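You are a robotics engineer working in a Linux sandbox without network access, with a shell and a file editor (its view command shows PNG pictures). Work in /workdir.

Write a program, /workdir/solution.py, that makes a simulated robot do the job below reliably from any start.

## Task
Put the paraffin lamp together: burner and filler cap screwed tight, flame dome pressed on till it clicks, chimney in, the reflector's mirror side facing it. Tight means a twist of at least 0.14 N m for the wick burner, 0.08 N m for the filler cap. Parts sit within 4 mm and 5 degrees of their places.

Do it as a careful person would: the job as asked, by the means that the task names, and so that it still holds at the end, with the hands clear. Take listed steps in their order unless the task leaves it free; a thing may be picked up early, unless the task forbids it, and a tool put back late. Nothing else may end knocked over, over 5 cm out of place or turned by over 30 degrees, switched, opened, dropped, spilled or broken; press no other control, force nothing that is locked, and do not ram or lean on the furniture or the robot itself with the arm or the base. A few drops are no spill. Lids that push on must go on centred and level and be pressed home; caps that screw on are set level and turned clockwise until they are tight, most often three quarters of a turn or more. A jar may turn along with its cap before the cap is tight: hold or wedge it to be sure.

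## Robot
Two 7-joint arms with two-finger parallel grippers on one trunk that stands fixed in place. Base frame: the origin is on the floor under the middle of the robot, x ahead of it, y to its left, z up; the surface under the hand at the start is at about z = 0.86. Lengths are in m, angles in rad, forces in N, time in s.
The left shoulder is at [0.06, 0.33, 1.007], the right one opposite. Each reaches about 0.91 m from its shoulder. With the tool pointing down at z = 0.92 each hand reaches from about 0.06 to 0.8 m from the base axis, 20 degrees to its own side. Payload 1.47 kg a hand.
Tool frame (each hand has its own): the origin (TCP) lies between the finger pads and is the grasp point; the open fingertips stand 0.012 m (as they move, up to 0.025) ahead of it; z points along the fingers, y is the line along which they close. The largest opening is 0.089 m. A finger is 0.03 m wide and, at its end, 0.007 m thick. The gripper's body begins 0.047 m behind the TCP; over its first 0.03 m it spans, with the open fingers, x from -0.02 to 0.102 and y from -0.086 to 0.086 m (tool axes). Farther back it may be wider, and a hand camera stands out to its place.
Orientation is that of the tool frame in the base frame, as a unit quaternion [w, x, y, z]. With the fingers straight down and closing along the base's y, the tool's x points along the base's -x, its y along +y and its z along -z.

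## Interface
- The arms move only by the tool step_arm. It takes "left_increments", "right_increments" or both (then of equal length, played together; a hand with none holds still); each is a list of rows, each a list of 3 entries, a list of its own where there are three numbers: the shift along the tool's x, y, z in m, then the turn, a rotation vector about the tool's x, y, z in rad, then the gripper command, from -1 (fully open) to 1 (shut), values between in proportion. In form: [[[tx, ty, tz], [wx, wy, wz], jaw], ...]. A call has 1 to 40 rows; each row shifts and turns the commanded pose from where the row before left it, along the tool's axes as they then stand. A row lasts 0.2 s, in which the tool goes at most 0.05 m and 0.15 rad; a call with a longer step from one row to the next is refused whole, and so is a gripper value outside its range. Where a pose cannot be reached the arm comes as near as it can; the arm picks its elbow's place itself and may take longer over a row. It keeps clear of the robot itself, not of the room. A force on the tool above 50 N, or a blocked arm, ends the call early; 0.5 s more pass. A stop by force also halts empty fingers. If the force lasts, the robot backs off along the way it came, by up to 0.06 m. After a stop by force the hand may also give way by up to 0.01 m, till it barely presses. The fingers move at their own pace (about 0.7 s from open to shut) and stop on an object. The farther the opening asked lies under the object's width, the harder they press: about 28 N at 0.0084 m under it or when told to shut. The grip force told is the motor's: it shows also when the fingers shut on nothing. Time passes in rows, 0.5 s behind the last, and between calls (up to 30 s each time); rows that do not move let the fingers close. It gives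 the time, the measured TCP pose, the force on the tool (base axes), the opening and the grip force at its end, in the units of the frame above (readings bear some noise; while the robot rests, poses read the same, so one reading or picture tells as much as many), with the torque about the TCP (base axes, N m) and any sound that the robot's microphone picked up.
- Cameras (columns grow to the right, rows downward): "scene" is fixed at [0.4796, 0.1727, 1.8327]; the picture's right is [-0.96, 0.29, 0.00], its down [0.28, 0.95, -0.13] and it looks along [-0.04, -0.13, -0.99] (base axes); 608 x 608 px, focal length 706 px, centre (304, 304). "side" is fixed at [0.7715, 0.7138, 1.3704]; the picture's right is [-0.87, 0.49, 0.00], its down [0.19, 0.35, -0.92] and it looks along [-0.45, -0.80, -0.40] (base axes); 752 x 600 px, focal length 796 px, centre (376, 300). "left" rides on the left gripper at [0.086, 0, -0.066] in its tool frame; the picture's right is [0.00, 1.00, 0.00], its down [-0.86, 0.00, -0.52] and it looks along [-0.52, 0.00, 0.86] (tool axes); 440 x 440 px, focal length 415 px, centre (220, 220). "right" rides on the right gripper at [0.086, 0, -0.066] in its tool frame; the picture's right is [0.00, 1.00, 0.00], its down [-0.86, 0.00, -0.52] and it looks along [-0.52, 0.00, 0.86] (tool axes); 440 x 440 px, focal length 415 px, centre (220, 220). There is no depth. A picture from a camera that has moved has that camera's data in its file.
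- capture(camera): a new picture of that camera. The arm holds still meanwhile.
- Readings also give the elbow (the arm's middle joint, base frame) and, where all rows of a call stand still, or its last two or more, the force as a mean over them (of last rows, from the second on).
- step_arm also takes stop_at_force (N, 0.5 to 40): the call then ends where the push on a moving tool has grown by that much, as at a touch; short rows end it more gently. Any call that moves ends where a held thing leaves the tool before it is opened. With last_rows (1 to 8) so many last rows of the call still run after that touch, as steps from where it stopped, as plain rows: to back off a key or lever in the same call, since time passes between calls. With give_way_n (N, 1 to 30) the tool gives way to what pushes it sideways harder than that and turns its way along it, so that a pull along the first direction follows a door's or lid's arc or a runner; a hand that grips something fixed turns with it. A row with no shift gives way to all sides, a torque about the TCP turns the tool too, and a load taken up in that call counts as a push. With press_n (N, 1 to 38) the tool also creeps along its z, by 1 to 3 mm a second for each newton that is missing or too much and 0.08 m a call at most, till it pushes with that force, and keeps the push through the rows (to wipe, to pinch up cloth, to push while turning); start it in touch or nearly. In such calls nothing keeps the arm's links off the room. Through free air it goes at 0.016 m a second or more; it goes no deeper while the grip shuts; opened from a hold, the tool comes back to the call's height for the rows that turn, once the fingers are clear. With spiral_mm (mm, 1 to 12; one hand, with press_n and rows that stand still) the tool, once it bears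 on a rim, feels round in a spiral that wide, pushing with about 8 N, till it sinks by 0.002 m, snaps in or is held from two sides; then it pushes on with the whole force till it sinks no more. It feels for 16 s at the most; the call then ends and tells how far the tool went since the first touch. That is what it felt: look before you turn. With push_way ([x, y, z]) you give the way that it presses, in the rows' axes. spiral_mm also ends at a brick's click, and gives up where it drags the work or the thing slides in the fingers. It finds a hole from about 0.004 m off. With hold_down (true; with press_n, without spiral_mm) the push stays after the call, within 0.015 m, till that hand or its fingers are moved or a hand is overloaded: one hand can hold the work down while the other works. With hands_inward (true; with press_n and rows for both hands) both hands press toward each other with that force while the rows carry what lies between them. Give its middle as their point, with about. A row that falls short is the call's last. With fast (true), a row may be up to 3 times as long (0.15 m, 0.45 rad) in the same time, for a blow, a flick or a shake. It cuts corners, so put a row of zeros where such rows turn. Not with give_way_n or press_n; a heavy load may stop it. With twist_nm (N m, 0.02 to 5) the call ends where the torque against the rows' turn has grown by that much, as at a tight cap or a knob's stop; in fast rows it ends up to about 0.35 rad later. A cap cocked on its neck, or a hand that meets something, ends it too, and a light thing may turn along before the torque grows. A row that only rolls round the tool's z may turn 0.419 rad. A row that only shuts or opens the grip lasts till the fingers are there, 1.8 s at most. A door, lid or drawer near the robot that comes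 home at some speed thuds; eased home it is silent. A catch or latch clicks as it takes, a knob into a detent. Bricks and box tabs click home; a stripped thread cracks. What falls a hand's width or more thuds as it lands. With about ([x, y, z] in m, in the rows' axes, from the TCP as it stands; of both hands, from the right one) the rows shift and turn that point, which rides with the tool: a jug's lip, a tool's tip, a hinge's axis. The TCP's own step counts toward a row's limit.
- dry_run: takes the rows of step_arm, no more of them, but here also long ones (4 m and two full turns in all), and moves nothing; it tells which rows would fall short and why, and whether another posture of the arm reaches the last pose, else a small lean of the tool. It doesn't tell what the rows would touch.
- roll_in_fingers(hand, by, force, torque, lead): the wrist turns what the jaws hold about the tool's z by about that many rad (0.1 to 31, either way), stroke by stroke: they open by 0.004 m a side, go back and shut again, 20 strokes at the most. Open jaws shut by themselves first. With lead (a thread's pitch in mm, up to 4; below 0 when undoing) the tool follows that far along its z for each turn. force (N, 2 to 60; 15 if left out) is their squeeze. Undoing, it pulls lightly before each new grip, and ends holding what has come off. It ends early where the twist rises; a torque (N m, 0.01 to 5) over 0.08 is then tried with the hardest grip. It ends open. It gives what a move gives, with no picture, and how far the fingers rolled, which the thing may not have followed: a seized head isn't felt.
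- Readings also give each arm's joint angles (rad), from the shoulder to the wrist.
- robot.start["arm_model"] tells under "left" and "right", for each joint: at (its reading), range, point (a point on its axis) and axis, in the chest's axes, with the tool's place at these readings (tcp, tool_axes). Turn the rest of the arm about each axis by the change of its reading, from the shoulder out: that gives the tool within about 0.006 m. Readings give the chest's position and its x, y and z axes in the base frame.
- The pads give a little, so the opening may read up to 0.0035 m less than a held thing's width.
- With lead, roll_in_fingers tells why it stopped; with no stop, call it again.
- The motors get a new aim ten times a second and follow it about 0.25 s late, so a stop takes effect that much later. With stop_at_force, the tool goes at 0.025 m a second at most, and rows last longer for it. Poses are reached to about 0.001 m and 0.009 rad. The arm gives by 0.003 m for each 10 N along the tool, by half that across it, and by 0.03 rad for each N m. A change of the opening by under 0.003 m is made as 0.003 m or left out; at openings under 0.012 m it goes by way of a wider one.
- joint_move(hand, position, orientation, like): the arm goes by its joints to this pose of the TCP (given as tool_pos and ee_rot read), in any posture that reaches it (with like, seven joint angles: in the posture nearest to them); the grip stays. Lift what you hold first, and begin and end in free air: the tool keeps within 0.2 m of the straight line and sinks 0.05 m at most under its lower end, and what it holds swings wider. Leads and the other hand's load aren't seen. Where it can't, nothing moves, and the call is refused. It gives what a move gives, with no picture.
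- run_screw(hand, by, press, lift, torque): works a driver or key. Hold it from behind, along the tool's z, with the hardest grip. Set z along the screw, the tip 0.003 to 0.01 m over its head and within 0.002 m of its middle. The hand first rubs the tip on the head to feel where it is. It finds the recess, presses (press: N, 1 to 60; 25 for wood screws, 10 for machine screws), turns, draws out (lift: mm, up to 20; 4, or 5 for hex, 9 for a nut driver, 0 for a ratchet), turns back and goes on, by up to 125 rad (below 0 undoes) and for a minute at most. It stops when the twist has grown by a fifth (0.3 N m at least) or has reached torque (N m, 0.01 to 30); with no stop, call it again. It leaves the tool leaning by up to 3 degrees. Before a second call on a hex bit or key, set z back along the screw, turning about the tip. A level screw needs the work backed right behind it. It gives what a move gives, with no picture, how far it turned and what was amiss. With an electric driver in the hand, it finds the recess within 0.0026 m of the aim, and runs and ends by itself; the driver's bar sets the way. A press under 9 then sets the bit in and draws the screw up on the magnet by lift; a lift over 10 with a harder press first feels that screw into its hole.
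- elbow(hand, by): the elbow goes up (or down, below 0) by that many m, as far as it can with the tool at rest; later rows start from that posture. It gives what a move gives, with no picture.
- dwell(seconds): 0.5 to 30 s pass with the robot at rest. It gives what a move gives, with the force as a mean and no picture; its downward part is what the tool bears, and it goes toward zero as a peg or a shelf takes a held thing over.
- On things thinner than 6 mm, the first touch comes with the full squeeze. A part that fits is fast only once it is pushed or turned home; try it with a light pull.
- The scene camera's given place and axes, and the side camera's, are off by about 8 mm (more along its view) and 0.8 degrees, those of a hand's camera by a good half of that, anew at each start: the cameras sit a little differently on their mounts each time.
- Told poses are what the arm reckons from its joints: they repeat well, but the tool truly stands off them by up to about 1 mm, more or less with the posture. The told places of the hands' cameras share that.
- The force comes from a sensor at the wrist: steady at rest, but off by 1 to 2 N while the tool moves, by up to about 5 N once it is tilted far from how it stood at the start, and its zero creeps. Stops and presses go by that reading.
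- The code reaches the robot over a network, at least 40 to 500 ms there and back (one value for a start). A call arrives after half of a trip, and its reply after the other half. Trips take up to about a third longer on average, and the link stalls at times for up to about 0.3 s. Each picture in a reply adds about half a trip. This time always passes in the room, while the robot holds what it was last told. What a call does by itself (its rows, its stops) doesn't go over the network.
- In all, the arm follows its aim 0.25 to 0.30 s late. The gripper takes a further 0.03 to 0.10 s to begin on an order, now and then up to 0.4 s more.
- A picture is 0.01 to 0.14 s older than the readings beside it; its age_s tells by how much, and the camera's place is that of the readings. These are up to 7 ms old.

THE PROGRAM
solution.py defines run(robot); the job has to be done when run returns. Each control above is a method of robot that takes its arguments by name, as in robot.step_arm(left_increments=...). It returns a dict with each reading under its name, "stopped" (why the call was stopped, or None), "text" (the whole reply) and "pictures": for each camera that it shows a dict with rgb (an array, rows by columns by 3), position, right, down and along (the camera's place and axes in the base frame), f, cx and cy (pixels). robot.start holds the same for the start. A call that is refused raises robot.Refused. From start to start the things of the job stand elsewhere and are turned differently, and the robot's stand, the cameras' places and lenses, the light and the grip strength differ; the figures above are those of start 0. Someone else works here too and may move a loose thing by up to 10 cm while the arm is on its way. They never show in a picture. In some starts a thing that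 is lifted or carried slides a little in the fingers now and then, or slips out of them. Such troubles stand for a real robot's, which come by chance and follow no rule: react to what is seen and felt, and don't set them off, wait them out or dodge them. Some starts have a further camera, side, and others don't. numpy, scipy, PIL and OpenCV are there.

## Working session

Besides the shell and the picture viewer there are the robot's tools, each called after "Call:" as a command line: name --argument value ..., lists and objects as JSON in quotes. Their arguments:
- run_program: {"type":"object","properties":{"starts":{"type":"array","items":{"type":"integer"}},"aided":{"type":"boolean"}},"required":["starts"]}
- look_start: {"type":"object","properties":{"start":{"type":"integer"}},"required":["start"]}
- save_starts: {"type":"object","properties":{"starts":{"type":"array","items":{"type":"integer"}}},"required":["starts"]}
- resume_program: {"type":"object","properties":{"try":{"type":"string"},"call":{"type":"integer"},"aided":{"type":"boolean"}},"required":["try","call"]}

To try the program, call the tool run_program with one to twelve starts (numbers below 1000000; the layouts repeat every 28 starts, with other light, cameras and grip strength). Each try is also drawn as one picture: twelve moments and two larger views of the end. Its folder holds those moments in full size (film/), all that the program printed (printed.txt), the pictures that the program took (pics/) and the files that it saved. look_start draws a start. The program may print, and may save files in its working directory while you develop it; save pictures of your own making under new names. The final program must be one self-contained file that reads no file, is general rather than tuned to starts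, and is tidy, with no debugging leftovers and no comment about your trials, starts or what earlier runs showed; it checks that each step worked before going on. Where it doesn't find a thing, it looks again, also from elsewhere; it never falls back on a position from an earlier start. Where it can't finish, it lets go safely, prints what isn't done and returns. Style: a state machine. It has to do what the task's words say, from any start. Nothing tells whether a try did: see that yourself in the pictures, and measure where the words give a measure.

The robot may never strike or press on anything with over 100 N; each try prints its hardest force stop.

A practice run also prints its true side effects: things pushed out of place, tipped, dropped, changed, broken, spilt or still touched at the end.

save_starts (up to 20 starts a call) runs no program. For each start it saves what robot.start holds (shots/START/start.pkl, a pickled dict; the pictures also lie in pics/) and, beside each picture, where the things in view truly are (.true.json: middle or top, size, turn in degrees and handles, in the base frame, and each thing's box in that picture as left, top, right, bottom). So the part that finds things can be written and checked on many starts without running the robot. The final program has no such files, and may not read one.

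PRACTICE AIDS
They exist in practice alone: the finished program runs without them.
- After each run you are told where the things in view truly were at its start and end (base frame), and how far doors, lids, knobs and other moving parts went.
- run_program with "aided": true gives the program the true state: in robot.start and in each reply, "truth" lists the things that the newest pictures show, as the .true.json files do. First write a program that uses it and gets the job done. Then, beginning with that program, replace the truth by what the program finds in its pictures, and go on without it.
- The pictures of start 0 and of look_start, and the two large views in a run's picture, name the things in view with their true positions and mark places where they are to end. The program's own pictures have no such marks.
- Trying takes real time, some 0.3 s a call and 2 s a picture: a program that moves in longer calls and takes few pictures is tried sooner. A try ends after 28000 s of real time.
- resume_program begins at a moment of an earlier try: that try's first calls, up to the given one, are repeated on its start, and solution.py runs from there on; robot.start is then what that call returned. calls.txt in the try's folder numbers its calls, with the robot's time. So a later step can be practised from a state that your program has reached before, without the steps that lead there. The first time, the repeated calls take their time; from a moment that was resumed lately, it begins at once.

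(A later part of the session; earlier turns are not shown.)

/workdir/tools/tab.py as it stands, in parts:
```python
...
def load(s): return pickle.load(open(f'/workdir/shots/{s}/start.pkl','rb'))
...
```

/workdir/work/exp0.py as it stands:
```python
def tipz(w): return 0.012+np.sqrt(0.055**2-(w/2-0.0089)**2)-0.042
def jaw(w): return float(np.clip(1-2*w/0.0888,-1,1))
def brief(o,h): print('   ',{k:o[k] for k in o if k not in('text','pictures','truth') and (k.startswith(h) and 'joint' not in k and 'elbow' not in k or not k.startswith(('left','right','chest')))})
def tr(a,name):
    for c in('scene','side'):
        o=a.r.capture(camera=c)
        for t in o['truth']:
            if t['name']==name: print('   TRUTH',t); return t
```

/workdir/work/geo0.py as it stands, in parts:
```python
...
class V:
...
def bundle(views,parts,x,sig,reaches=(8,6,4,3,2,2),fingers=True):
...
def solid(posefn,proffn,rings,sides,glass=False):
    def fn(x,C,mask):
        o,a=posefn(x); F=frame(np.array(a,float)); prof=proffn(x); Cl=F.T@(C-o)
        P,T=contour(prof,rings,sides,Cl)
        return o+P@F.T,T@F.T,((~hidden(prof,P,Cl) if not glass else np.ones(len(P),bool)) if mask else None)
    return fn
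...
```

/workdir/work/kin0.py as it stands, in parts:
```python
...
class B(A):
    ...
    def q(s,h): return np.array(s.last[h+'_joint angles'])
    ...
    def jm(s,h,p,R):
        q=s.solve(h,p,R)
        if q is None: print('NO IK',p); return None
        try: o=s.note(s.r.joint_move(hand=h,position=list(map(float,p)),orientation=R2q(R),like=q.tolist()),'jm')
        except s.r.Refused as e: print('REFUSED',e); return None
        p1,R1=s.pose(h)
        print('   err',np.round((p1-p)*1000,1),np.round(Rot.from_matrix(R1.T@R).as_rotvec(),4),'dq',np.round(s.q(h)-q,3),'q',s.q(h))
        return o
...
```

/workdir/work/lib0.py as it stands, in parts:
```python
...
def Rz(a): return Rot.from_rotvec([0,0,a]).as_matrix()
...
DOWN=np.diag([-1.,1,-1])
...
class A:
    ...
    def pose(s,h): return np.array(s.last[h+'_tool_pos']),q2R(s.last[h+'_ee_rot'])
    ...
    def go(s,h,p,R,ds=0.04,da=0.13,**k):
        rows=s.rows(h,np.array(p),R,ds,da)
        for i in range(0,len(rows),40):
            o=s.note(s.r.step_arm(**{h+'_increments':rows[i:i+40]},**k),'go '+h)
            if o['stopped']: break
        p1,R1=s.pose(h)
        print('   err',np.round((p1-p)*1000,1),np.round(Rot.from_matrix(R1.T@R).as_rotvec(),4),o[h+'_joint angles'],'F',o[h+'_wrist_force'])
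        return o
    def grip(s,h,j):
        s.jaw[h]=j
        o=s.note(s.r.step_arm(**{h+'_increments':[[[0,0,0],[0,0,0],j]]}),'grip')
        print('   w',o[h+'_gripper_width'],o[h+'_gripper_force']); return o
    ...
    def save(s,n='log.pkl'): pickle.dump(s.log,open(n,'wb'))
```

View /workdir/work/m.png

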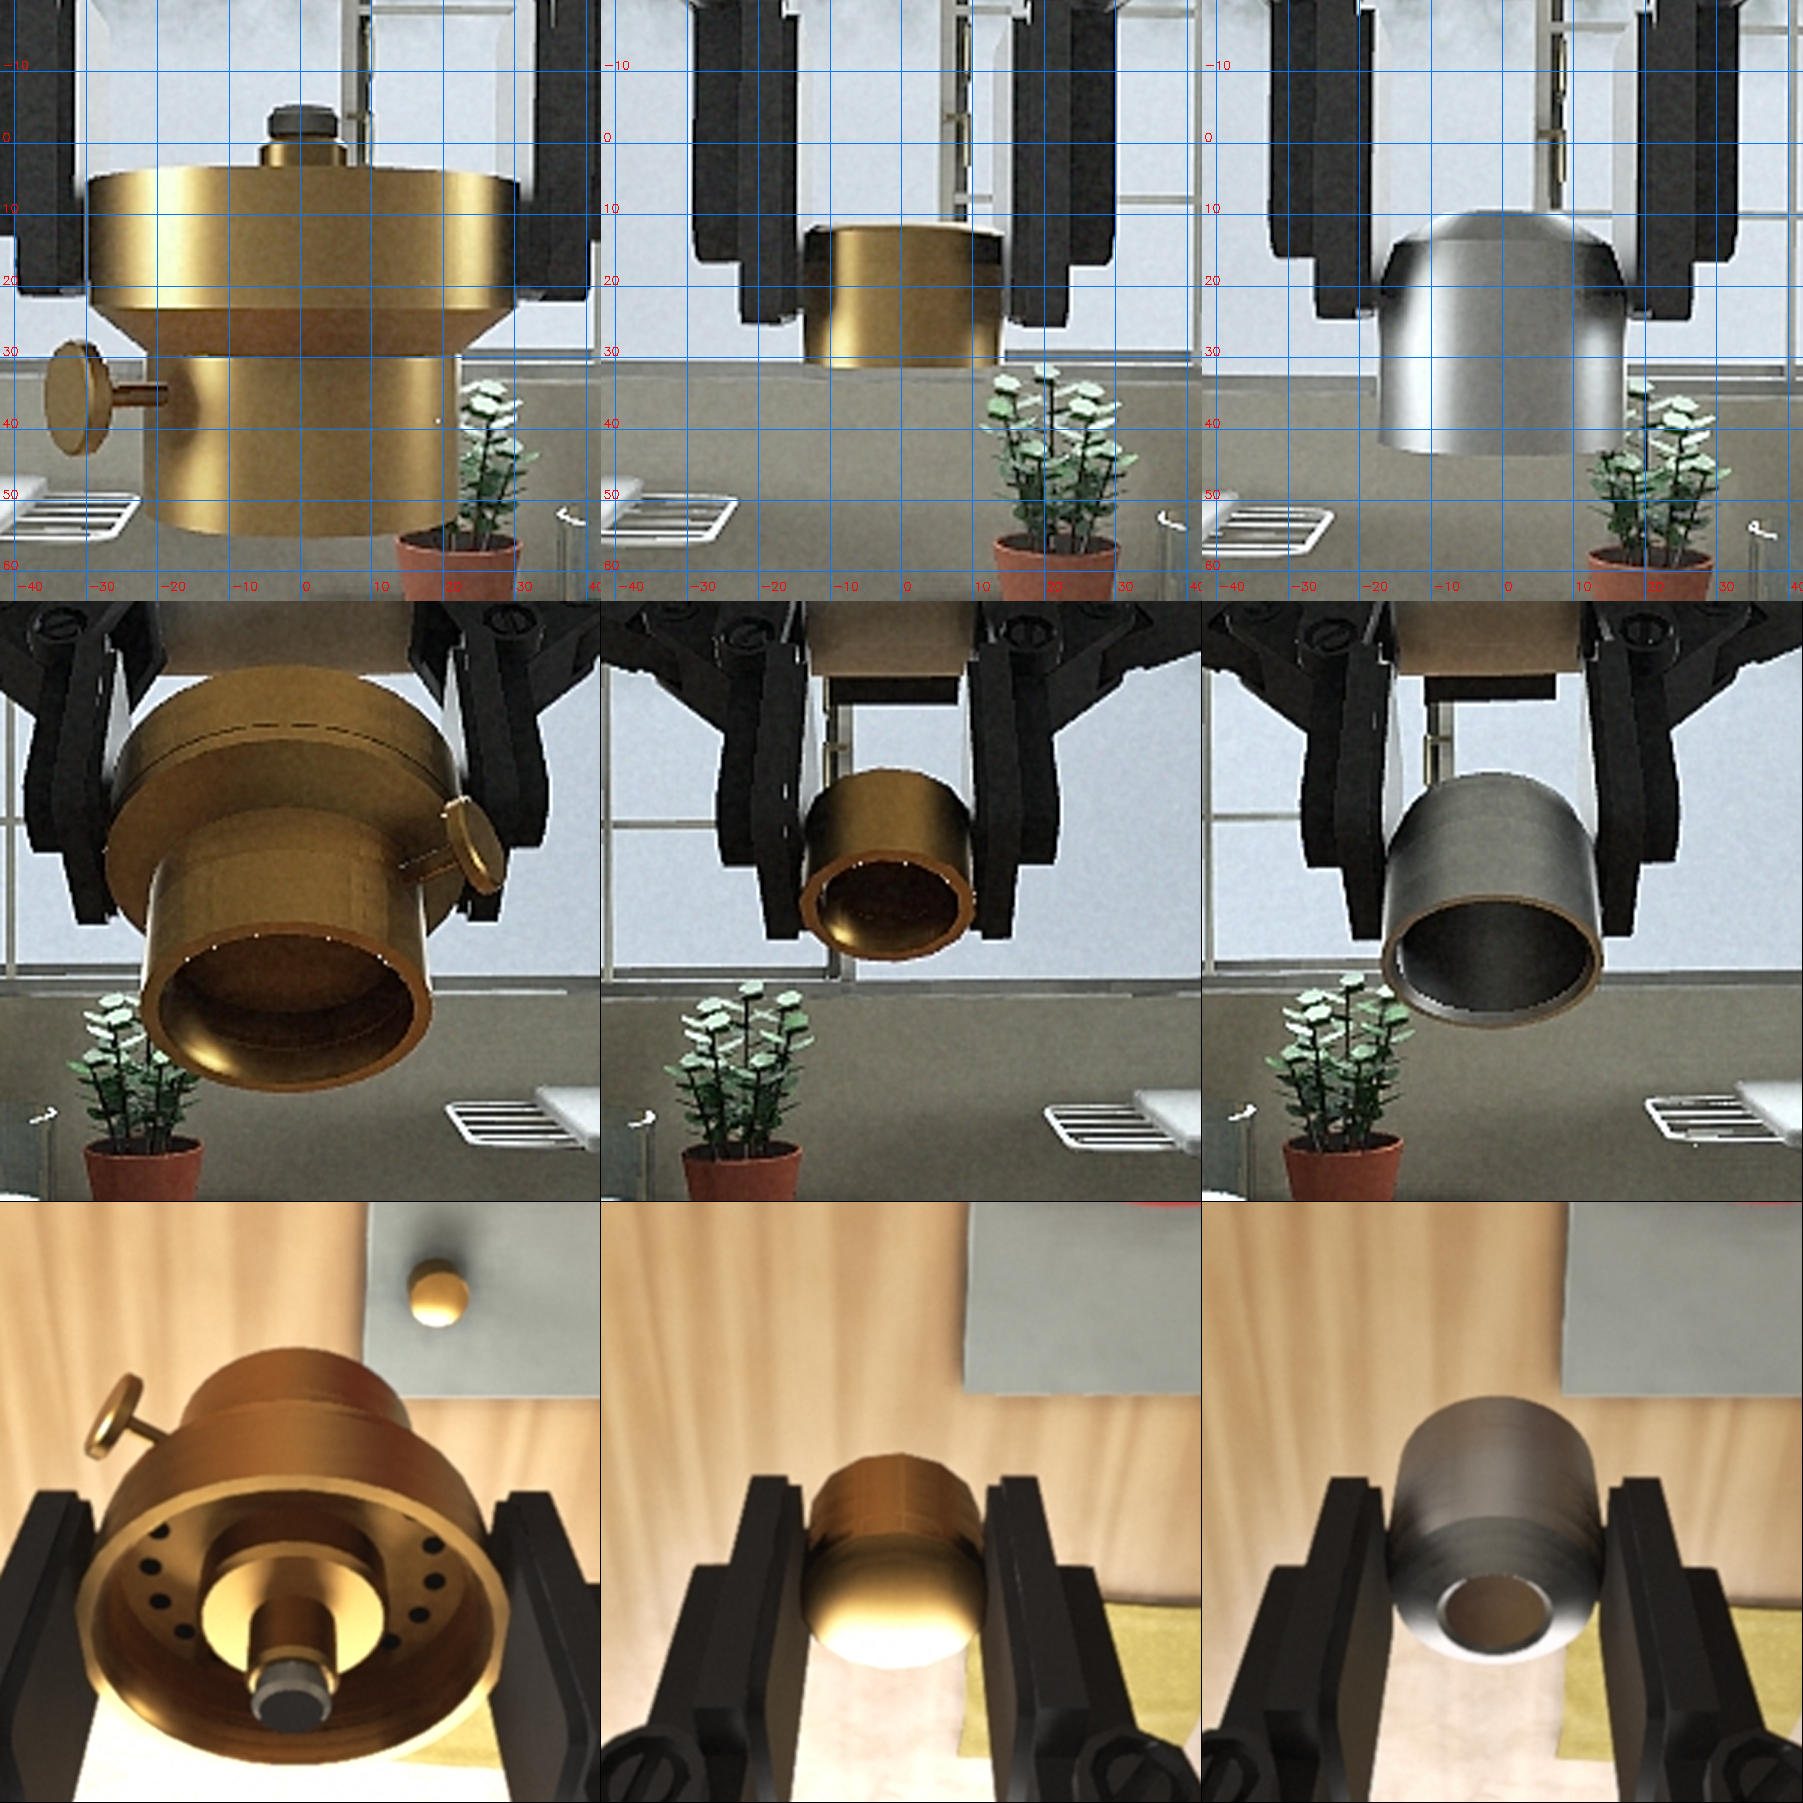

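```bash
cd /workdir; cat > work/g2.py <<'E'
from geo0 import *
L=pickle.load(open('/workdir/runs/004_start6/log.pkl','rb'))
L2=pickle.load(open('/workdir/runs/007_start6/log.pkl','rb'))
views=[V(l['pic']) for l in L[:16]]
def q2R(q): return Rot.from_quat([q[1],q[2],q[3],q[0]]).as_matrix()
for i in (1,2,4,8,9,11,15,16,18):
    l=L2[i]; R=q2R(l['read']['right_ee_rot']); p=np.array(l['read']['right_tool_pos']); pic=dict(l['pic'])
    pic['position']=R.T@(pic['position']-p)
    for k in('right','down','along'): pic[k]=R.T@pic[k]
    v=V(pic); v.cam='cam' if l['cam']=='right' else f'l{i}_'; views.append(v)
mm=0.001
x=pickle.load(open('x6.pkl','rb'))
x.update(b_r0=20.8,b_z0=21.5,b_z1=28.3,b_r1=29,b_z2=44,b_ri=26.7,b_zf=31,b_rb=13.7,b_zb=39.,b_rt=5.7,b_zt=49,b_rw=4,b_r0i=17.8,
 d_r=16.5,d_z0=20.4,d_z1=27,d_r1=14.3,d_rt=7.2,d_ri=15,c_ri=10.6,c_h=17.5,
 hb0=0,hb1=0,hb2=51,hc0=0,hc1=0,hc2=30,hd0=0,hd1=0,hd2=41)
sig={k:1.5 for k in x}; 
for k in('tz','bz','dz','cz'): sig[k]=0
for k in('tx','ty','bx','by','dx','dy','cx','cy'): sig[k]=0.5
for c in {getattr(v,'cam','cam') for v in views}:
  for i in range(6): x.setdefault(f'{c}{i}',0); sig[f'{c}{i}']=0.005 if i<3 else 0.003 if c!='cam' else 0.008
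for c in {getattr(v,'cam','cam') for v in views}-{'cam'}: x[c+'2']=0.006
up=[0,0,1]
P=lambda *a:np.array(a)*mm
from g1 import tank,neck,fil
bp=lambda x:P((0,12),(x['b_r0i'],12),(x['b_r0i'],0),(x['b_r0'],0),(x['b_r0'],x['b_z0']),(x['b_r1'],x['b_z1']),(x['b_r1'],x['b_z2']),(x['b_ri'],x['b_z2']),(x['b_ri'],x['b_zf']),(x['b_rb'],x['b_zf']),(x['b_rb'],x['b_zb']),(x['b_rt'],x['b_zb']),(x['b_rt'],x['b_zt']),(x['b_rw'],x['b_zt']),(x['b_rw'],53),(0,53))
dp=lambda x:P((x['d_ri'],0),(x['d_r'],0),(x['d_r'],x['d_z0']),(x['d_r1'],x['d_z1']),(x['d_rt'],30),(x['d_rt'],28),(x['d_ri']-2,25),(x['d_ri'],20))
cp=lambda x:P((0,14),(x['c_ri'],14),(x['c_ri'],0),(x['c_r'],0),(x['c_r'],x['c_h']),(0,18))
mk=lambda pose:(solid(pose[0],bp,[2,3,4,5,6,7,9,10,14],[3,4,5,11]),solid(pose[1],dp,[0,1,3,4],[1,2]),solid(pose[2],cp,[2,3,4],[3]))
bur,dome,cap=mk([lambda x,k=k:(P(x[k+'x'],x[k+'y'],x[k+'z']),up) for k in'bdc'])
bur2,dome2,cap2=mk([lambda x,k=k:(P(x[f'h{k}0'],x[f'h{k}1'],x[f'h{k}2']),[0,0,-1]) for k in'bdc'])
parts=[(tank,[6,7,8,9]),(neck,[6,7,8,9]),(fil,[6,7,8,9]),(bur,[0,1,2,3,5]),(dome,[10,11,12]),(cap,[13,14,15]),(bur2,[16,17,18]),(cap2,[19,20,21]),(dome2,[22,23,24])]
x=bundle(views,parts,x,{k:v for k,v in sig.items() if k[:3]=='cam' or k[0] in 'lh'},(12,8,6),False)
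x=bundle(views,parts,x,sig,(5,4,3,2,2),False)
print({k:round(float(v),4 if k[:3]=='cam' else 1) for k,v in x.items() if k[0]!='l'})
pickle.dump(x,open('x6b.pkl','wb'))
show(views,parts,x,[(1,3),(3,3),(16,6),(11,4),(22,8),(20,7)])
E
cd work; time python3 g2.py; cd ..
cat work/lib0.py work/kin0.py work/exp0.py > solution.py; cat >> solution.py <<'E'
def run(robot):
    a=B(robot); h='right'
    T={t['name']:t for t in robot.start['truth']}
    a.jm('left',[0.3,0.4,1.25],DOWN)
    tank=np.array(T['lamp tank']['centre'])
    for name,w,zt,dest,zd in(('wick burner',0.058,0.030,[0,0],0.955),('filler cap',0.027,0.005,[0,-0.058],0.955),('flame dome',0.033,0.016,[0,0],0.995)):
        c=np.array(T[name]['centre']); foot=T[name]['foot_top_z'][0]
        g=np.r_[c[:2],foot+zt+tipz(w)]
        a.grip(h,jaw(min(0.088,w+0.025)))
        Rg=Rz(0.)@DOWN
        a.jm(h,np.r_[g[:2],1.08],Rg); a.go(h,g,Rg,ds=0.025); a.go(h,g,Rg); a.grip(h,1); a.go(h,np.r_[g[:2],1.08],Rg)
        t=tr(a,'lamp tank'); tank=np.array(t['centre'])
        d=np.r_[tank[:2]+Rz(np.radians(t['yaw']+90))[:2,:2]@dest,zd+tipz(w)+zt]
        a.go(h,np.r_[d[:2],1.08],Rg); a.go(h,d,Rg); a.go(h,d,Rg); a.cap('right','above')
        o=a.go(h,d-[0,0,0.045],Rg,ds=0.003,stop_at_force=5); print('foot z',a.pose(h)[0][2]-tipz(w)-zt)
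        tr(a,name)
        def show(o): print('  >',o['time_s'],o['stopped'],np.round(a.pose(h)[0],4),'z',round(a.pose(h)[0][2]-tipz(w)-zt,4),'j7',a.q(h)[6],'F',o['right_wrist_force'],'T',o['right_wrist_torque'],o['right_gripper_width'],{k:v for k,v in o.items() if 'sound' in k or 'hear' in k})
        if name=='flame dome':
            for f in (10,20,30,38):
                a.last=o=robot.step_arm(right_increments=[[[0,0,0],[0,0,0],1]]*6,press_n=f); show(o); print(o['text'][-300:])
        else:
          done=False
          for stroke in range(4):
            for k in range(5):
                a.last=o=robot.step_arm(right_increments=[[[0,0,0],[0,0,0.2],1]]*4,press_n=15,twist_nm=0.22 if w>0.04 else 0.14); show(o)
                if o['stopped']: done=True; break
            tr(a,name); tr(a,'lamp tank')
            if done: break
            a.grip(h,jaw(w+0.012)); a.last=o=robot.step_arm(right_increments=[[[0,0,0],[0,0,-0.4],a.jaw[h]]]*10); a.grip(h,1)
          a.last=o=robot.dwell(seconds=1); show(o); print(o['text'][-300:])
        a.grip(h,jaw(w+0.015)); a.last=o=robot.dwell(seconds=1); show(o)
        tr(a,name); tr(a,'lamp tank')
        a.go(h,np.r_[d[:2],1.12],a.pose(h)[1])
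        a.cap('right','after')
    a.save()
E
```

```text
12 med 1.064
8 med 0.886
6 med 0.772
5 med 0.529
4 med 0.49
3 med 0.452
2 med 0.404
2 med 0.39
{'tx': 545.7, 'ty': -23.3, 'tz': 872.0, 'R': 79.5, 'H1': 46.1, 'Rt': 71.4, 'H': 54.9, 'nr': 16.5, 'nh': 68.8, 'nri': 14.4, 'fr': 9.4, 'fh': 68.6, 'fri': 6.7, 'fx': 0.7, 'fy': -57.4, 'bx': 510.1, 'by': -266.6, 'bz': 860.0, 'b_r0': 21.1, 'b_z1': 27.0, 'b_r1': 28.7, 'b_z2': 42.9, 'b_ri': 26.5, 'b_zf': 31.0, 'b_rb': 13.5, 'b_zb': 37.6, 'b_rt': 5.9, 'b_zt': 49.1, 'b_rw': 3.8, 'dx': 663.0, 'dy': -157.6, 'dz': 872.0, 'd_r': 16.5, 'd_z1': 26.8, 'd_r1': 14.4, 'd_rt': 6.9, 'd_ri': 16.5, 'cx': 484.7, 'cy': -177.6, 'cz': 872.0, 'c_r': 13.3, 'cam0': 0.0028, 'cam1': 0.0002, 'cam2': -0.003, 'cam3': 0.0124, 'cam4': -0.0042, 'cam5': -0.0044, 'b_z0': 20.9, 'b_r0i': 18.4, 'd_z0': 21.0, 'c_ri': 10.8, 'c_h': 17.7, 'hb0': -1.3, 'hb1': 2.2, 'hb2': 50.8, 'hc0': -1.3, 'hc1': 2.3, 'hc2': 32.1, 'hd0': -1.0, 'hd1': 2.2, 'hd2': 43.4}
real	0m46.985s
user	0m55.636s
sys	0m0.322s
```

Call:
run_program --starts '[6]' --aided true

```text
start 6: the program ran to its end; ended at 165 s after 117 calls; force stops 0; side effects: none; picture: runs/008_start6/film.png
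truly, at the start (base frame, m): lamp chimney middle [0.457, 0.149, 0.954], turned 77.0 degrees; lamp reflector middle [0.645, 0.13, 0.95], turned -90.0 degrees; filler cap middle [0.484, -0.18, 0.881], turned 25.0 degrees; wick burner middle [0.508, -0.27, 0.886], turned -69.0 degrees; flame dome middle [0.663, -0.16, 0.887], turned 58.0 degrees; lamp tank middle [0.547, -0.025, 0.913], turned -90.0 degrees; lamp board middle [0.572, -0.025, 0.88], turned -90.0 degrees
truly, at the end (base frame, m): lamp chimney middle [0.454, 0.151, 0.954], turned 76.0 degrees; lamp reflector middle [0.642, 0.131, 0.95], turned -90.0 degrees; filler cap middle [0.524, -0.084, 0.94], turned 108.0 degrees; wick burner middle [0.532, -0.029, 0.955], turned 29.0 degrees; flame dome middle [0.631, -0.161, 0.887], turned 53.0 degrees; lamp tank middle [0.531, -0.026, 0.913], turned -97.0 degrees; lamp board middle [0.568, -0.024, 0.88], turned -90.0 degrees; soda bottle middle [0.81, -0.2, 0.96], turned -90.0 degrees; pecan middle [0.825, -0.075, 0.87], turned -10.0 degrees; pecan middle [0.825, -0.13, 0.87], turned -10.0 degrees; pecan middle [0.87, -0.075, 0.87], turned -10.0 degrees; nut cracker middle [0.87, 0.01, 0.897], turned -90.0 degrees; pecan middle [0.87, -0.13, 0.87], turned -10.0 degrees; tumbler middle [0.88, 0.15, 0.903], turned -90.0 degrees; orange half middle [0.752, 0.302, 0.891], turned -90.0 degrees
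.34, 0.618, 1.562, -0.201, 1.302, -2.442] F [-0.2, -0.3, 0.9]
foot z 0.9647276216785058
   TRUTH {'name': 'flame dome', 'centre': [0.631, -0.161, 0.887], 'size': [0.033, 0.033, 0.03], 'yaw': 53.0, 'tilt': 0, 'foot_top_z': [0.872, 0.902]}
  > 152.7 None [ 0.5313 -0.0268  1.0051] z 0.9646 j7 -2.442 F [-2.8, -2.6, 9.1] T [-0.01, 0.11, 0.0] 0.0 {}
22.1
right_joint angles: [0.059, 0.337, 0.618, 1.567, -0.201, 1.295, -2.442]
right_elbow: [0.195, -0.2921, 1.2692]
right joints allow a turn about the tool's z of: [5.585, -0.698]
chest position: [-0.0003, -0.0001, 1.0069]
chest axes: [[1.0, 0.0, 0.0002], [0.0, 1.0, 0.0001], [-0.0002, -0.0001, 1.0]]
  > 154.7 None [ 0.5312 -0.0267  1.0051] z 0.9646 j7 -2.442 F [-6.9, -5.8, 19.3] T [-0.07, 0.2, 0.02] 0.0 {}
21.8
right_joint angles: [0.058, 0.333, 0.618, 1.573, -0.201, 1.288, -2.442]
right_elbow: [0.194, -0.2921, 1.2702]
right joints allow a turn about the tool's z of: [5.585, -0.698]
chest position: [-0.0006, -0.0001, 1.0069]
chest axes: [[1.0, 0.0, 0.0005], [0.0, 1.0, 0.0002], [-0.0005, -0.0002, 1.0]]
  > 156.6 None [ 0.5312 -0.0266  1.005 ] z 0.9645 j7 -2.44 F [-10.4, -8.8, 29.6] T [-0.13, 0.33, 0.03] 0.0 {}
e: 21.8
right_joint angles: [0.058, 0.332, 0.62, 1.578, -0.202, 1.283, -2.44]
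right_elbow: [0.194, -0.2921, 1.2702]
right joints allow a turn about the tool's z of: [5.585, -0.698]
chest position: [-0.0008, -0.0003, 1.007]
chest axes: [[1.0, 0.0, 0.0008], [0.0, 1.0, 0.0002], [-0.0008, -0.0002, 1.0]]
  > 158.6 None [ 0.5312 -0.0265  1.005 ] z 0.9645 j7 -2.44 F [-13.4, -11.3, 38.5] T [-0.2, 0.39, 0.03] 0.0 {}
ce: 21.9
right_joint angles: [0.056, 0.33, 0.62, 1.581, -0.204, 1.278, -2.44]
right_elbow: [0.1931, -0.2919, 1.2701]
right joints allow a turn about the tool's z of: [5.585, -0.698]
chest position: [-0.001, -0.0004, 1.007]
chest axes: [[1.0, 0.0, 0.0011], [0.0, 1.0, 0.0003], [-0.0011, -0.0003, 1.0]]
grip t 160.8 stopped None pics []
   w 0.0475 0.0
  > 162.6 None [ 0.5325 -0.0262  1.0053] z 0.9648 j7 -2.44 F [-0.3, 0.0, -0.2] T [0.01, -0.05, -0.01] 0.0475 {}
   TRUTH {'name': 'flame dome', 'centre': [0.631, -0.161, 0.887], 'size': [0.033, 0.033, 0.03], 'yaw': 53.0, 'tilt': 0, 'foot_top_z': [0.872, 0.902]}
   TRUTH {'name': 'lamp tank', 'centre': [0.531, -0.026, 0.913], 'size': [0.16, 0.16, 0.082], 'yaw': -97.0, 'tilt': 0, 'foot_top_z': [0.872, 0.954]}
go right t 164.7 stopped None pics []
   err [  0.2  -0.1 -26.3] [-0.006 -0.016  0.   ] [0.105, 0.363, 0.625, 1.276, -0.209, 1.567, -2.447] F [-0.1, 0.3, -0.5]
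```

```bash
cd /workdir; grep  "  >\|TRUTH\|foot z\|sound" $(ls -d runs/*|tail -1)/printed.txt | cut -c1-330 | sed "s/'size': [^]]*\], //"
```

```text
   TRUTH {'name': 'lamp tank', 'centre': [0.547, -0.025, 0.913], 'yaw': -90.0, 'tilt': 0, 'foot_top_z': [0.872, 0.954]}
foot z 0.934704394719859
   TRUTH {'name': 'wick burner', 'centre': [0.545, -0.026, 0.96], 'yaw': -69.0, 'tilt': 0, 'foot_top_z': [0.933, 0.986]}
  > 22.4 None [ 0.5463 -0.0237  0.9852] z 0.934 j7 -1.468 F [-4.5, -3.2, 13.7] T [-0.03, 0.0, 0.02] 0.0575 {}
  > 24.0 None [ 0.5471 -0.0235  0.9846] z 0.9334 j7 -0.707 F [-1.5, -0.9, 12.4] T [-0.04, -0.03, 0.03] 0.0575 {}
  > 25.6 None [ 0.5477 -0.0237  0.984 ] z 0.9328 j7 0.058 F [-1.9, -1.7, 14.8] T [-0.1, 0.08, 0.02] 0.0575 {}
  > 27.1 None [ 0.5479 -0.0244  0.9837] z 0.9325 j7 0.836 F [-2.8, -3.2, 15.1] T [-0.05, 0.06, 0.02] 0.0575 {}
  > 28.6 None [ 0.5477 -0.0248  0.9836] z 0.9324 j7 1.639 F [-2.0, -2.8, 13.5] T [-0.01, 0.07, 0.02] 0.0575 {}
   TRUTH {'name': 'wick burner', 'centre': [0.55, -0.026, 0.959], 'yaw': 61.0, 'tilt': 0, 'foot_top_z': [0.932, 0.985]}
   TRUTH {'name': 'lamp tank', 'centre': [0.547, -0.025, 0.913], 'yaw': -90.0, 'tilt': 0, 'foot_top_z': [0.872, 0.954]}
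  > 37.0 None [ 0.5468 -0.0241  0.974 ] z 0.9228 j7 -1.239 F [-1.0, -1.8, 14.8] T [-0.23, 0.22, 0.02] 0.0572 {}
  > 38.5 None [ 0.5473 -0.0238  0.9736] z 0.9224 j7 -0.492 F [0.6, -0.4, 14.2] T [0.02, 0.31, 0.03] 0.0567 {}
  > 40.1 None [ 0.5479 -0.0238  0.9736] z 0.9224 j7 0.255 F [-2.0, -2.1, 14.8] T [0.12, 0.11, 0.03] 0.0567 {}
  > 41.7 None [ 0.548  -0.0243  0.9733] z 0.9221 j7 0.998 F [0.3, -1.5, 15.4] T [-0.08, 0.02, 0.03] 0.0567 {}
  > 43.2 None [ 0.5479 -0.0246  0.9726] z 0.9214 j7 1.74 F [-2.4, -2.5, 14.4] T [-0.11, 0.06, 0.03] 0.0567 {}
   TRUTH {'name': 'wick burner', 'centre': [0.547, -0.022, 0.957], 'yaw': -168.0, 'tilt': 0, 'foot_top_z': [0.931, 0.984]}
   TRUTH {'name': 'lamp tank', 'centre': [0.547, -0.025, 0.913], 'yaw': -90.0, 'tilt': 0, 'foot_top_z': [0.872, 0.954]}
  > 51.8 None [ 0.5478 -0.0216  0.9642] z 0.913 j7 -1.227 F [1.6, 3.1, 14.6] T [0.16, -0.05, 0.02] 0.0621 {}
  > 53.3 None [ 0.5498 -0.0226  0.9637] z 0.9125 j7 -0.466 F [4.1, 1.6, 14.7] T [0.07, -0.38, 0.04] 0.0621 {}
  > 54.9 None [ 0.5503 -0.0249  0.9632] z 0.912 j7 0.279 F [0.7, -2.3, 16.7] T [-0.24, -0.32, 0.03] 0.0621 {}
  > 56.5 None [ 0.5488 -0.0267  0.9626] z 0.9114 j7 1.023 F [-1.1, -6.2, 16.0] T [-0.34, -0.06, 0.02] 0.0621 {}
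  > 58.0 None [ 0.5468 -0.0268  0.9608] z 0.9096 j7 1.758 F [-6.4, -7.2, 13.9] T [-0.32, 0.13, 0.05] 0.0616 {}
   TRUTH {'name': 'wick burner', 'centre': [0.546, -0.027, 0.956], 'yaw': -25.0, 'tilt': 0, 'foot_top_z': [0.93, 0.983]}
   TRUTH {'name': 'lamp tank', 'centre': [0.547, -0.025, 0.913], 'yaw': -90.0, 'tilt': 0, 'foot_top_z': [0.872, 0.954]}
  > 66.3 None [ 0.5458 -0.0252  0.9525] z 0.9013 j7 -1.22 F [-4.3, -6.0, 15.2] T [-0.21, 0.42, 0.02] 0.0613 {}
  > 67.9 None [ 0.5453 -0.0236  0.9519] z 0.9007 j7 -0.466 F [-5.6, -4.6, 14.4] T [0.09, 0.31, 0.03] 0.0613 {}
  > 69.5 None [ 0.5463 -0.0219  0.9515] z 0.9003 j7 0.281 F [-4.2, -2.4, 15.0] T [0.35, 0.16, 0.01] 0.0613 {}
  > 71.1 None [ 0.5478 -0.0215  0.951 ] z 0.8998 j7 1.026 F [-2.4, -1.2, 15.5] T [0.32, -0.11, 0.02] 0.0613 {}
  > 72.9 None [ 0.5494 -0.0226  0.9504] z 0.8992 j7 1.775 F [2.1, 0.8, 14.0] T [0.04, -0.17, 0.02] 0.0613 {}
   TRUTH {'name': 'wick burner', 'centre': [0.55, -0.024, 0.955], 'yaw': 105.0, 'tilt': 0, 'foot_top_z': [0.928, 0.981]}
   TRUTH {'name': 'lamp tank', 'centre': [0.548, -0.025, 0.913], 'yaw': -90.0, 'tilt': 0, 'foot_top_z': [0.872, 0.954]}
  > 81.5 None [ 0.5474 -0.0241  0.9491] z 0.8979 j7 -1.983 F [-1.7, -4.6, 14.1] T [0.11, -0.11, -0.04] 0.0572 {}
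  > 84.8 None [ 0.5473 -0.0237  0.9492] z 0.898 j7 -1.986 F [0.0, 2.4, -0.6] T [0.01, 0.0, 0.01] 0.0724 {}
   TRUTH {'name': 'wick burner', 'centre': [0.55, -0.024, 0.955], 'yaw': 109.0, 'tilt': 0, 'foot_top_z': [0.928, 0.981]}
   TRUTH {'name': 'lamp tank', 'centre': [0.548, -0.025, 0.913], 'yaw': -90.0, 'tilt': 0, 'foot_top_z': [0.872, 0.954]}
   TRUTH {'name': 'lamp tank', 'centre': [0.548, -0.025, 0.913], 'yaw': -90.0, 'tilt': 0, 'foot_top_z': [0.872, 0.954]}
foot z 0.9323927012159877
   TRUTH {'name': 'filler cap', 'centre': [0.548, -0.083, 0.941], 'yaw': 25.0, 'tilt': 0, 'foot_top_z': [0.932, 0.95]}
  > 108.6 None [ 0.5481 -0.0822  0.9618] z 0.932 j7 -1.585 F [-6.1, -3.1, 16.1] T [-0.07, 0.16, 0.02] 0.0267 {}
  > 110.2 None [ 0.5481 -0.0818  0.9613] z 0.9315 j7 -0.817 F [-5.8, -2.3, 15.7] T [-0.09, 0.15, 0.01] 0.0267 {}
  > 111.7 None [ 0.5485 -0.0819  0.9608] z 0.931 j7 -0.056 F [-3.9, -1.3, 14.5] T [-0.03, 0.1, 0.0] 0.0267 {}
  > 113.3 None [ 0.5489 -0.0823  0.9605] z 0.9307 j7 0.721 F [-3.5, -2.2, 14.2] T [-0.12, 0.02, 0.02] 0.0267 {}
  > 114.9 None [ 0.5489 -0.0825  0.9601] z 0.9303 j7 1.508 F [-5.9, -3.3, 14.7] T [-0.06, 0.1, 0.02] 0.0267 {}
   TRUTH {'name': 'filler cap', 'centre': [0.549, -0.083, 0.94], 'yaw': 154.0, 'tilt': 0, 'foot_top_z': [0.931, 0.949]}
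   TRUTH {'name': 'lamp tank', 'centre': [0.548, -0.025, 0.913], 'yaw': -89.0, 'tilt': 0, 'foot_top_z': [0.872, 0.954]}
  > 122.5 stopped in row 3 (right hand): the held thing left the tool; the commanded pose is now the measured one [ 0.5527 -0.0849  0.9518] z 0.922 j7 -1.845 F [-0.3, 0.1, 0.3] T [-0.01, -0.01, 0.0] 0.0 {}
   TRUTH {'name': 'filler cap', 'centre': [0.524, -0.084, 0.94], 'yaw': 126.0, 'tilt': 0, 'foot_top_z': [0.931, 0.949]}
   TRUTH {'name': 'lamp tank', 'centre': [0.531, -0.027, 0.913], 'yaw': -97.0, 'tilt': 0, 'foot_top_z': [0.872, 0.954]}
  > 124.9 None [ 0.5527 -0.0852  0.9518] z 0.922 j7 -1.838 F [-0.2, 0.0, 0.0] T [0.01, -0.04, -0.01] 0.0 {}
  > 128.1 None [ 0.5538 -0.0867  0.9517] z 0.9219 j7 -1.838 F [1.2, -2.8, 0.2] T [-0.01, 0.02, -0.03] 0.0413 {}
   TRUTH {'name': 'filler cap', 'centre': [0.524, -0.084, 0.94], 'yaw': 108.0, 'tilt': 0, 'foot_top_z': [0.931, 0.949]}
   TRUTH {'name': 'lamp tank', 'centre': [0.531, -0.027, 0.913], 'yaw': -97.0, 'tilt': 0, 'foot_top_z': [0.872, 0.954]}
   TRUTH {'name': 'lamp tank', 'centre': [0.531, -0.027, 0.913], 'yaw': -97.0, 'tilt': 0, 'foot_top_z': [0.872, 0.954]}
foot z 0.9647276216785058
   TRUTH {'name': 'flame dome', 'centre': [0.631, -0.161, 0.887], 'yaw': 53.0, 'tilt': 0, 'foot_top_z': [0.872, 0.902]}
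  > 152.7 None [ 0.5313 -0.0268  1.0051] z 0.9646 j7 -2.442 F [-2.8, -2.6, 9.1] T [-0.01, 0.11, 0.0] 0.0 {}
  > 154.7 None [ 0.5312 -0.0267  1.0051] z 0.9646 j7 -2.442 F [-6.9, -5.8, 19.3] T [-0.07, 0.2, 0.02] 0.0 {}
  > 156.6 None [ 0.5312 -0.0266  1.005 ] z 0.9645 j7 -2.44 F [-10.4, -8.8, 29.6] T [-0.13, 0.33, 0.03] 0.0 {}
  > 158.6 None [ 0.5312 -0.0265  1.005 ] z 0.9645 j7 -2.44 F [-13.4, -11.3, 38.5] T [-0.2, 0.39, 0.03] 0.0 {}
  > 162.6 None [ 0.5325 -0.0262  1.0053] z 0.9648 j7 -2.44 F [-0.3, 0.0, -0.2] T [0.01, -0.05, -0.01] 0.0475 {}
   TRUTH {'name': 'flame dome', 'centre': [0.631, -0.161, 0.887], 'yaw': 53.0, 'tilt': 0, 'foot_top_z': [0.872, 0.902]}
   TRUTH {'name': 'lamp tank', 'centre': [0.531, -0.026, 0.913], 'yaw': -97.0, 'tilt': 0, 'foot_top_z': [0.872, 0.954]}
```

```bash
cd /workdir; cat > work/exp1.py <<'E'
class C(B):
    def __init__(s,robot):
        super().__init__(robot); s.aim={h:s.pose(h) for h in s.jaw}; s.data=[]
    def note(s,o,tag):
        s.last=o; return o
    def jm(s,h,p,R):
        o=super().jm(h,p,R)
        if o: s.aim[h]=(np.array(p,float),R)
        return o
    def rows(s,h,p,R,ds=0.04,da=0.13):
        p0,R0=s.aim[h]
        w=Rot.from_matrix(R0.T@R).as_rotvec()
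        n=int(max(1,np.ceil(np.linalg.norm(p-p0)/ds),np.ceil(np.linalg.norm(w)/da)))
        return [[((R0@Rot.from_rotvec(w*i/n).as_matrix()).T@(p-p0)/n).tolist(),(w/n).tolist(),s.jaw[h]] for i in range(n)]
    def go(s,h,p,R,ds=0.04,da=0.13,v=0,**k):
        p=np.array(p,float); rows=s.rows(h,p,R,ds,da)
        for i in range(0,len(rows),40):
            s.last=o=s.r.step_arm(**{h+'_increments':rows[i:i+40]},**k)
            if o['stopped']: break
        s.aim[h]=s.pose(h) if o['stopped'] else (p,R)
        p1,R1=s.pose(h); e=(p1-s.aim[h][0])*1000
        s.data.append(dict(h=h,aim=s.aim[h],o={k:x for k,x in o.items() if k not in('pictures','truth')}))
        extra={k:x for k,x in o.items() if not k.startswith(('left','right','chest','stop','text','truth','pictures','time'))}
        if v or o['stopped'] or np.abs(e).max()>3 or extra: print('  >',o['time_s'],(o['stopped'] or '')[-90:],np.round(p1,4),'e',e.round(1),'j7',s.q(h)[6],'F',o[h+'_wrist_force'],'T',o[h+'_wrist_torque'],o[h+'_gripper_width'],extra or '')
        return o
    def grip(s,h,j):
        s.jaw[h]=j; s.last=o=s.r.step_arm(**{h+'_increments':[[[0,0,0],[0,0,0],j]]}); return o
    def fine(s,h,p,R):
        s.go(h,p,R); s.last=s.r.dwell(seconds=0.5)
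    def save(s): super().save(); pickle.dump(s.data,open('data.pkl','wb'))
def tr(a,name,c='scene'):
    for c in(c,'right','left','side'):
        for t in a.r.capture(camera=c)['truth']:
            if t['name']==name: print('   TRUTH',name,t['centre'],t['yaw'],t['tilt'],t['foot_top_z']); return t
E
cat work/lib0.py work/kin0.py work/exp0.py work/exp1.py > solution.py; cat >> solution.py <<'E'
def run(robot):
    a=C(robot); h='right'
    T={t['name']:t for t in robot.start['truth']}
    a.jm('left',[0.3,0.4,1.25],DOWN)
    Z=np.array([0,0,1.])
    for name,w,zt,dest,zd in(('wick burner',0.058,0.030,[0,0],0.955),('filler cap',0.027,0.006,[0,-0.058],0.955),('flame dome',0.033,0.016,[0,0],0.995)):
        t=tr(a,name); c=np.array(t['centre']); foot=t['foot_top_z'][0]
        if w>0.04: c[:2]=0.509,-0.2675
        g=np.r_[c[:2],foot+zt+tipz(w)]
        a.grip(h,jaw(min(0.088,w+0.025)))
        Rg=Rz(0. if w>0.03 else -1.57)@DOWN
        a.jm(h,np.r_[g[:2],1.08],Rg); a.go(h,g,Rg,ds=0.025); a.fine(h,g,Rg); a.grip(h,1); a.go(h,np.r_[g[:2],1.08],Rg)
        t=tr(a,'lamp tank'); tank=np.array(t['centre'])
        d=np.r_[tank[:2]+Rz(np.radians(t['yaw']+90))[:2,:2]@dest,zd+tipz(w)+zt]
        a.go(h,np.r_[d[:2],1.08],Rg); a.go(h,d,Rg); a.fine(h,d,Rg); a.cap('right','above')
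        o=a.go(h,d-[0,0,0.045],Rg,ds=0.003,stop_at_force=4); print('foot z',a.pose(h)[0][2]-tipz(w)-zt)
        tr(a,name); p=np.r_[d[:2],a.pose(h)[0][2]]
        if name=='flame dome':
            for k in range(1,16):
                o=a.go(h,p-Z*0.002*k,Rg,v=1)
                if o['right_wrist_force'][2]>38: break
            a.go(h,a.pose(h)[0],Rg); tr(a,name)
        else:
          done=False; span=(0.3,-2.7) if w>0.04 else (-1.07,-2.07); total=0
          for stroke in range(20):
            a.grip(h,jaw(w+0.007)); a.go(h,p,Rz(span[0])@DOWN,da=0.4); a.grip(h,1)
            a.go(h,p-Z*0.011,Rz(span[0])@DOWN)
            step=1.0 if (w>0.04 and total<14) else 0.25
            tz=[]
            for y in np.arange(span[0]-step,span[1]-0.01,-step):
                o=a.go(h,p-Z*0.011,Rz(y)@DOWN,da=0.15,v=0 ); total+=step; tz.append(o['right_wrist_torque'][2])
                if tz[-1]>0.6 or o['stopped']: done=True; break
            print('STROKE',stroke,total,tz,a.pose(h)[0])
            p[2]=a.pose(h)[0][2]
            a.go(h,p,a.aim[h][1])
            if max(tz)>0.06: tr(a,name); tr(a,'lamp tank'); done=done or min(tz)>0.2
            if done: break
        a.grip(h,jaw(w+0.008))
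        a.go(h,np.r_[d[:2],1.1],a.aim[h][1])
        a.cap('right','after')
        a.jm(h,[0.4,-0.25,1.15],DOWN)
        tr(a,name); tr(a,'lamp tank')
    a.save()
E
sed -i "s/np.abs(e).max()>3 or extra/np.abs(e[:2]).max()>4 or extra/" solution.py work/exp1.py
```

```text
(no output)
```

Call:
run_program --starts '[6]' --aided true

```text
start 6: the program ran to its end; ended at 709 s after 599 calls; force stops 1, the hardest at 50 N; side effects: none; picture: runs/009_start6/film.png
truly, at the start (base frame, m): lamp chimney middle [0.457, 0.149, 0.954], turned 77.0 degrees; lamp reflector middle [0.645, 0.13, 0.95], turned -90.0 degrees; filler cap middle [0.484, -0.18, 0.881], turned 25.0 degrees; wick burner middle [0.508, -0.27, 0.886], turned -69.0 degrees; flame dome middle [0.663, -0.16, 0.887], turned 58.0 degrees; lamp tank middle [0.547, -0.025, 0.913], turned -90.0 degrees; lamp board middle [0.572, -0.025, 0.88], turned -90.0 degrees
truly, at the end (base frame, m): lamp chimney middle [0.459, 0.153, 0.954], turned 76.0 degrees; lamp reflector middle [0.647, 0.134, 0.95], turned -90.0 degrees; filler cap middle [0.548, -0.081, 0.936], turned 22.0 degrees; wick burner middle [0.448, -0.319, 0.886], turned -70.0 degrees; flame dome middle [0.552, -0.023, 0.955], turned 58.0 degrees; lamp tank middle [0.551, -0.023, 0.913], turned -93.0 degrees; wiping cloth middle [0.543, -0.483, 0.863], its own corners [[0.465, -0.399, 0.866], [0.46, -0.556, 0.863], [0.617, -0.564, 0.865], [0.622, -0.406, 0.863]], 100% lying open; lamp board middle [0.574, -0.021, 0.88], turned -90.0 degrees; mug middle [0.686, -0.447, 0.906], turned -70.0 degrees
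  TRUTH lamp tank [0.551, -0.023, 0.913] -93.0 0 [0.872, 0.954]
   TRUTH flame dome [0.665, -0.156, 0.887] 58.0 0 [0.872, 0.902]
   err [ 0.6 -0.3 -0.3] [ 0.004 -0.002 -0.004] dq [ 0.005  0.008 -0.006 -0.015  0.004  0.007  0.001] q [ 0.061  0.735  0.527  0.717 -0.346  1.752 -2.733]
   TRUTH lamp tank [0.551, -0.023, 0.913] -93.0 0 [0.872, 0.954]
foot z 0.9496276216785057
   TRUTH flame dome [0.551, -0.024, 0.964] 58.0 0 [0.949, 0.979]
  > 688.1  [ 0.5512 -0.0229  0.9885] e [0.2 0.1 0.4] j7 -2.426 F [-0.2, 0.3, -0.4] T [-0.04, -0.02, 0.02] 0.0327 
  > 689.0  [ 0.5511 -0.0228  0.986 ] e [ 0.1  0.2 -0.1] j7 -2.424 F [0.0, 0.7, 0.3] T [-0.1, 0.01, 0.02] 0.0327 
  > 690.0  [ 0.5511 -0.0227  0.9843] e [0.1 0.3 0.2] j7 -2.424 F [-0.2, 0.6, -0.3] T [-0.08, -0.02, 0.0] 0.0327 
  > 691.0  [ 0.551  -0.0226  0.9825] e [0.  0.4 0.4] j7 -2.424 F [-0.3, 0.7, -0.4] T [-0.11, -0.04, 0.02] 0.0327 
  > 691.9  [ 0.5511 -0.0228  0.9808] e [0.1 0.2 0.7] j7 -2.424 F [-0.3, 0.3, 1.6] T [-0.09, 0.02, 0.02] 0.0327 
  > 692.9  [ 0.5511 -0.0229  0.9808] e [0.1 0.1 2.7] j7 -2.424 F [-0.4, -0.2, 3.7] T [-0.06, 0.06, 0.02] 0.0327 
  > 693.9  [ 0.5511 -0.0229  0.9808] e [0.1 0.1 4.7] j7 -2.424 F [-1.6, -1.0, 6.7] T [-0.04, 0.04, 0.02] 0.0327 
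  > 694.8  [ 0.5511 -0.0229  0.9807] e [0.1 0.1 6.6] j7 -2.424 F [-2.6, -1.9, 9.7] T [-0.1, 0.07, 0.03] 0.0327 
  > 695.8  [ 0.5511 -0.0228  0.9807] e [0.1 0.2 8.6] j7 -2.424 F [-3.6, -2.7, 12.6] T [-0.09, 0.08, 0.03] 0.0327 
  > 696.8  [ 0.5511 -0.0227  0.9807] e [ 0.1  0.3 10.6] j7 -2.423 F [-4.4, -3.3, 15.4] T [-0.14, 0.1, 0.03] 0.0327 
  > 697.7  [ 0.5512 -0.0225  0.9802] e [ 0.2  0.5 12.1] j7 -2.421 F [-5.0, -3.7, 17.5] T [-0.19, 0.09, 0.01] 0.0327 
  > 698.7  [ 0.5517 -0.0226  0.9786] e [ 0.7  0.4 12.5] j7 -2.421 F [-3.6, -3.3, 17.7] T [-0.16, 0.08, 0.02] 0.0327 
  > 699.6  [ 0.552  -0.0223  0.9766] e [ 1.   0.7 12.5] j7 -2.421 F [-3.1, -3.2, 17.4] T [-0.14, 0.07, 0.03] 0.0327 
  > 700.6  [ 0.5526 -0.0224  0.9745] e [ 1.6  0.6 12.4] j7 -2.419 F [-1.6, -2.1, 16.8] T [-0.14, 0.01, 0.05] 0.0327 
  > 701.5  [ 0.5527 -0.0222  0.973 ] e [ 1.7  0.8 12.9] j7 -2.419 F [-1.5, -2.0, 17.5] T [-0.15, 0.01, 0.02] 0.0327 
   TRUTH flame dome [0.552, -0.023, 0.955] 58.0 1 [0.94, 0.97]
   err [-0.6  0.5 -0.6] [0.002 0.002 0.004] dq [-0.019  0.001  0.014  0.006  0.008 -0.005 -0.01 ] q [ 0.894 -0.463 -0.469  1.899 -0.202  1.658 -2.697]
   TRUTH flame dome [0.552, -0.023, 0.955] 58.0 0 [0.94, 0.97]
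   TRUTH lamp tank [0.551, -0.023, 0.913] -93.0 0 [0.872, 0.954]
```

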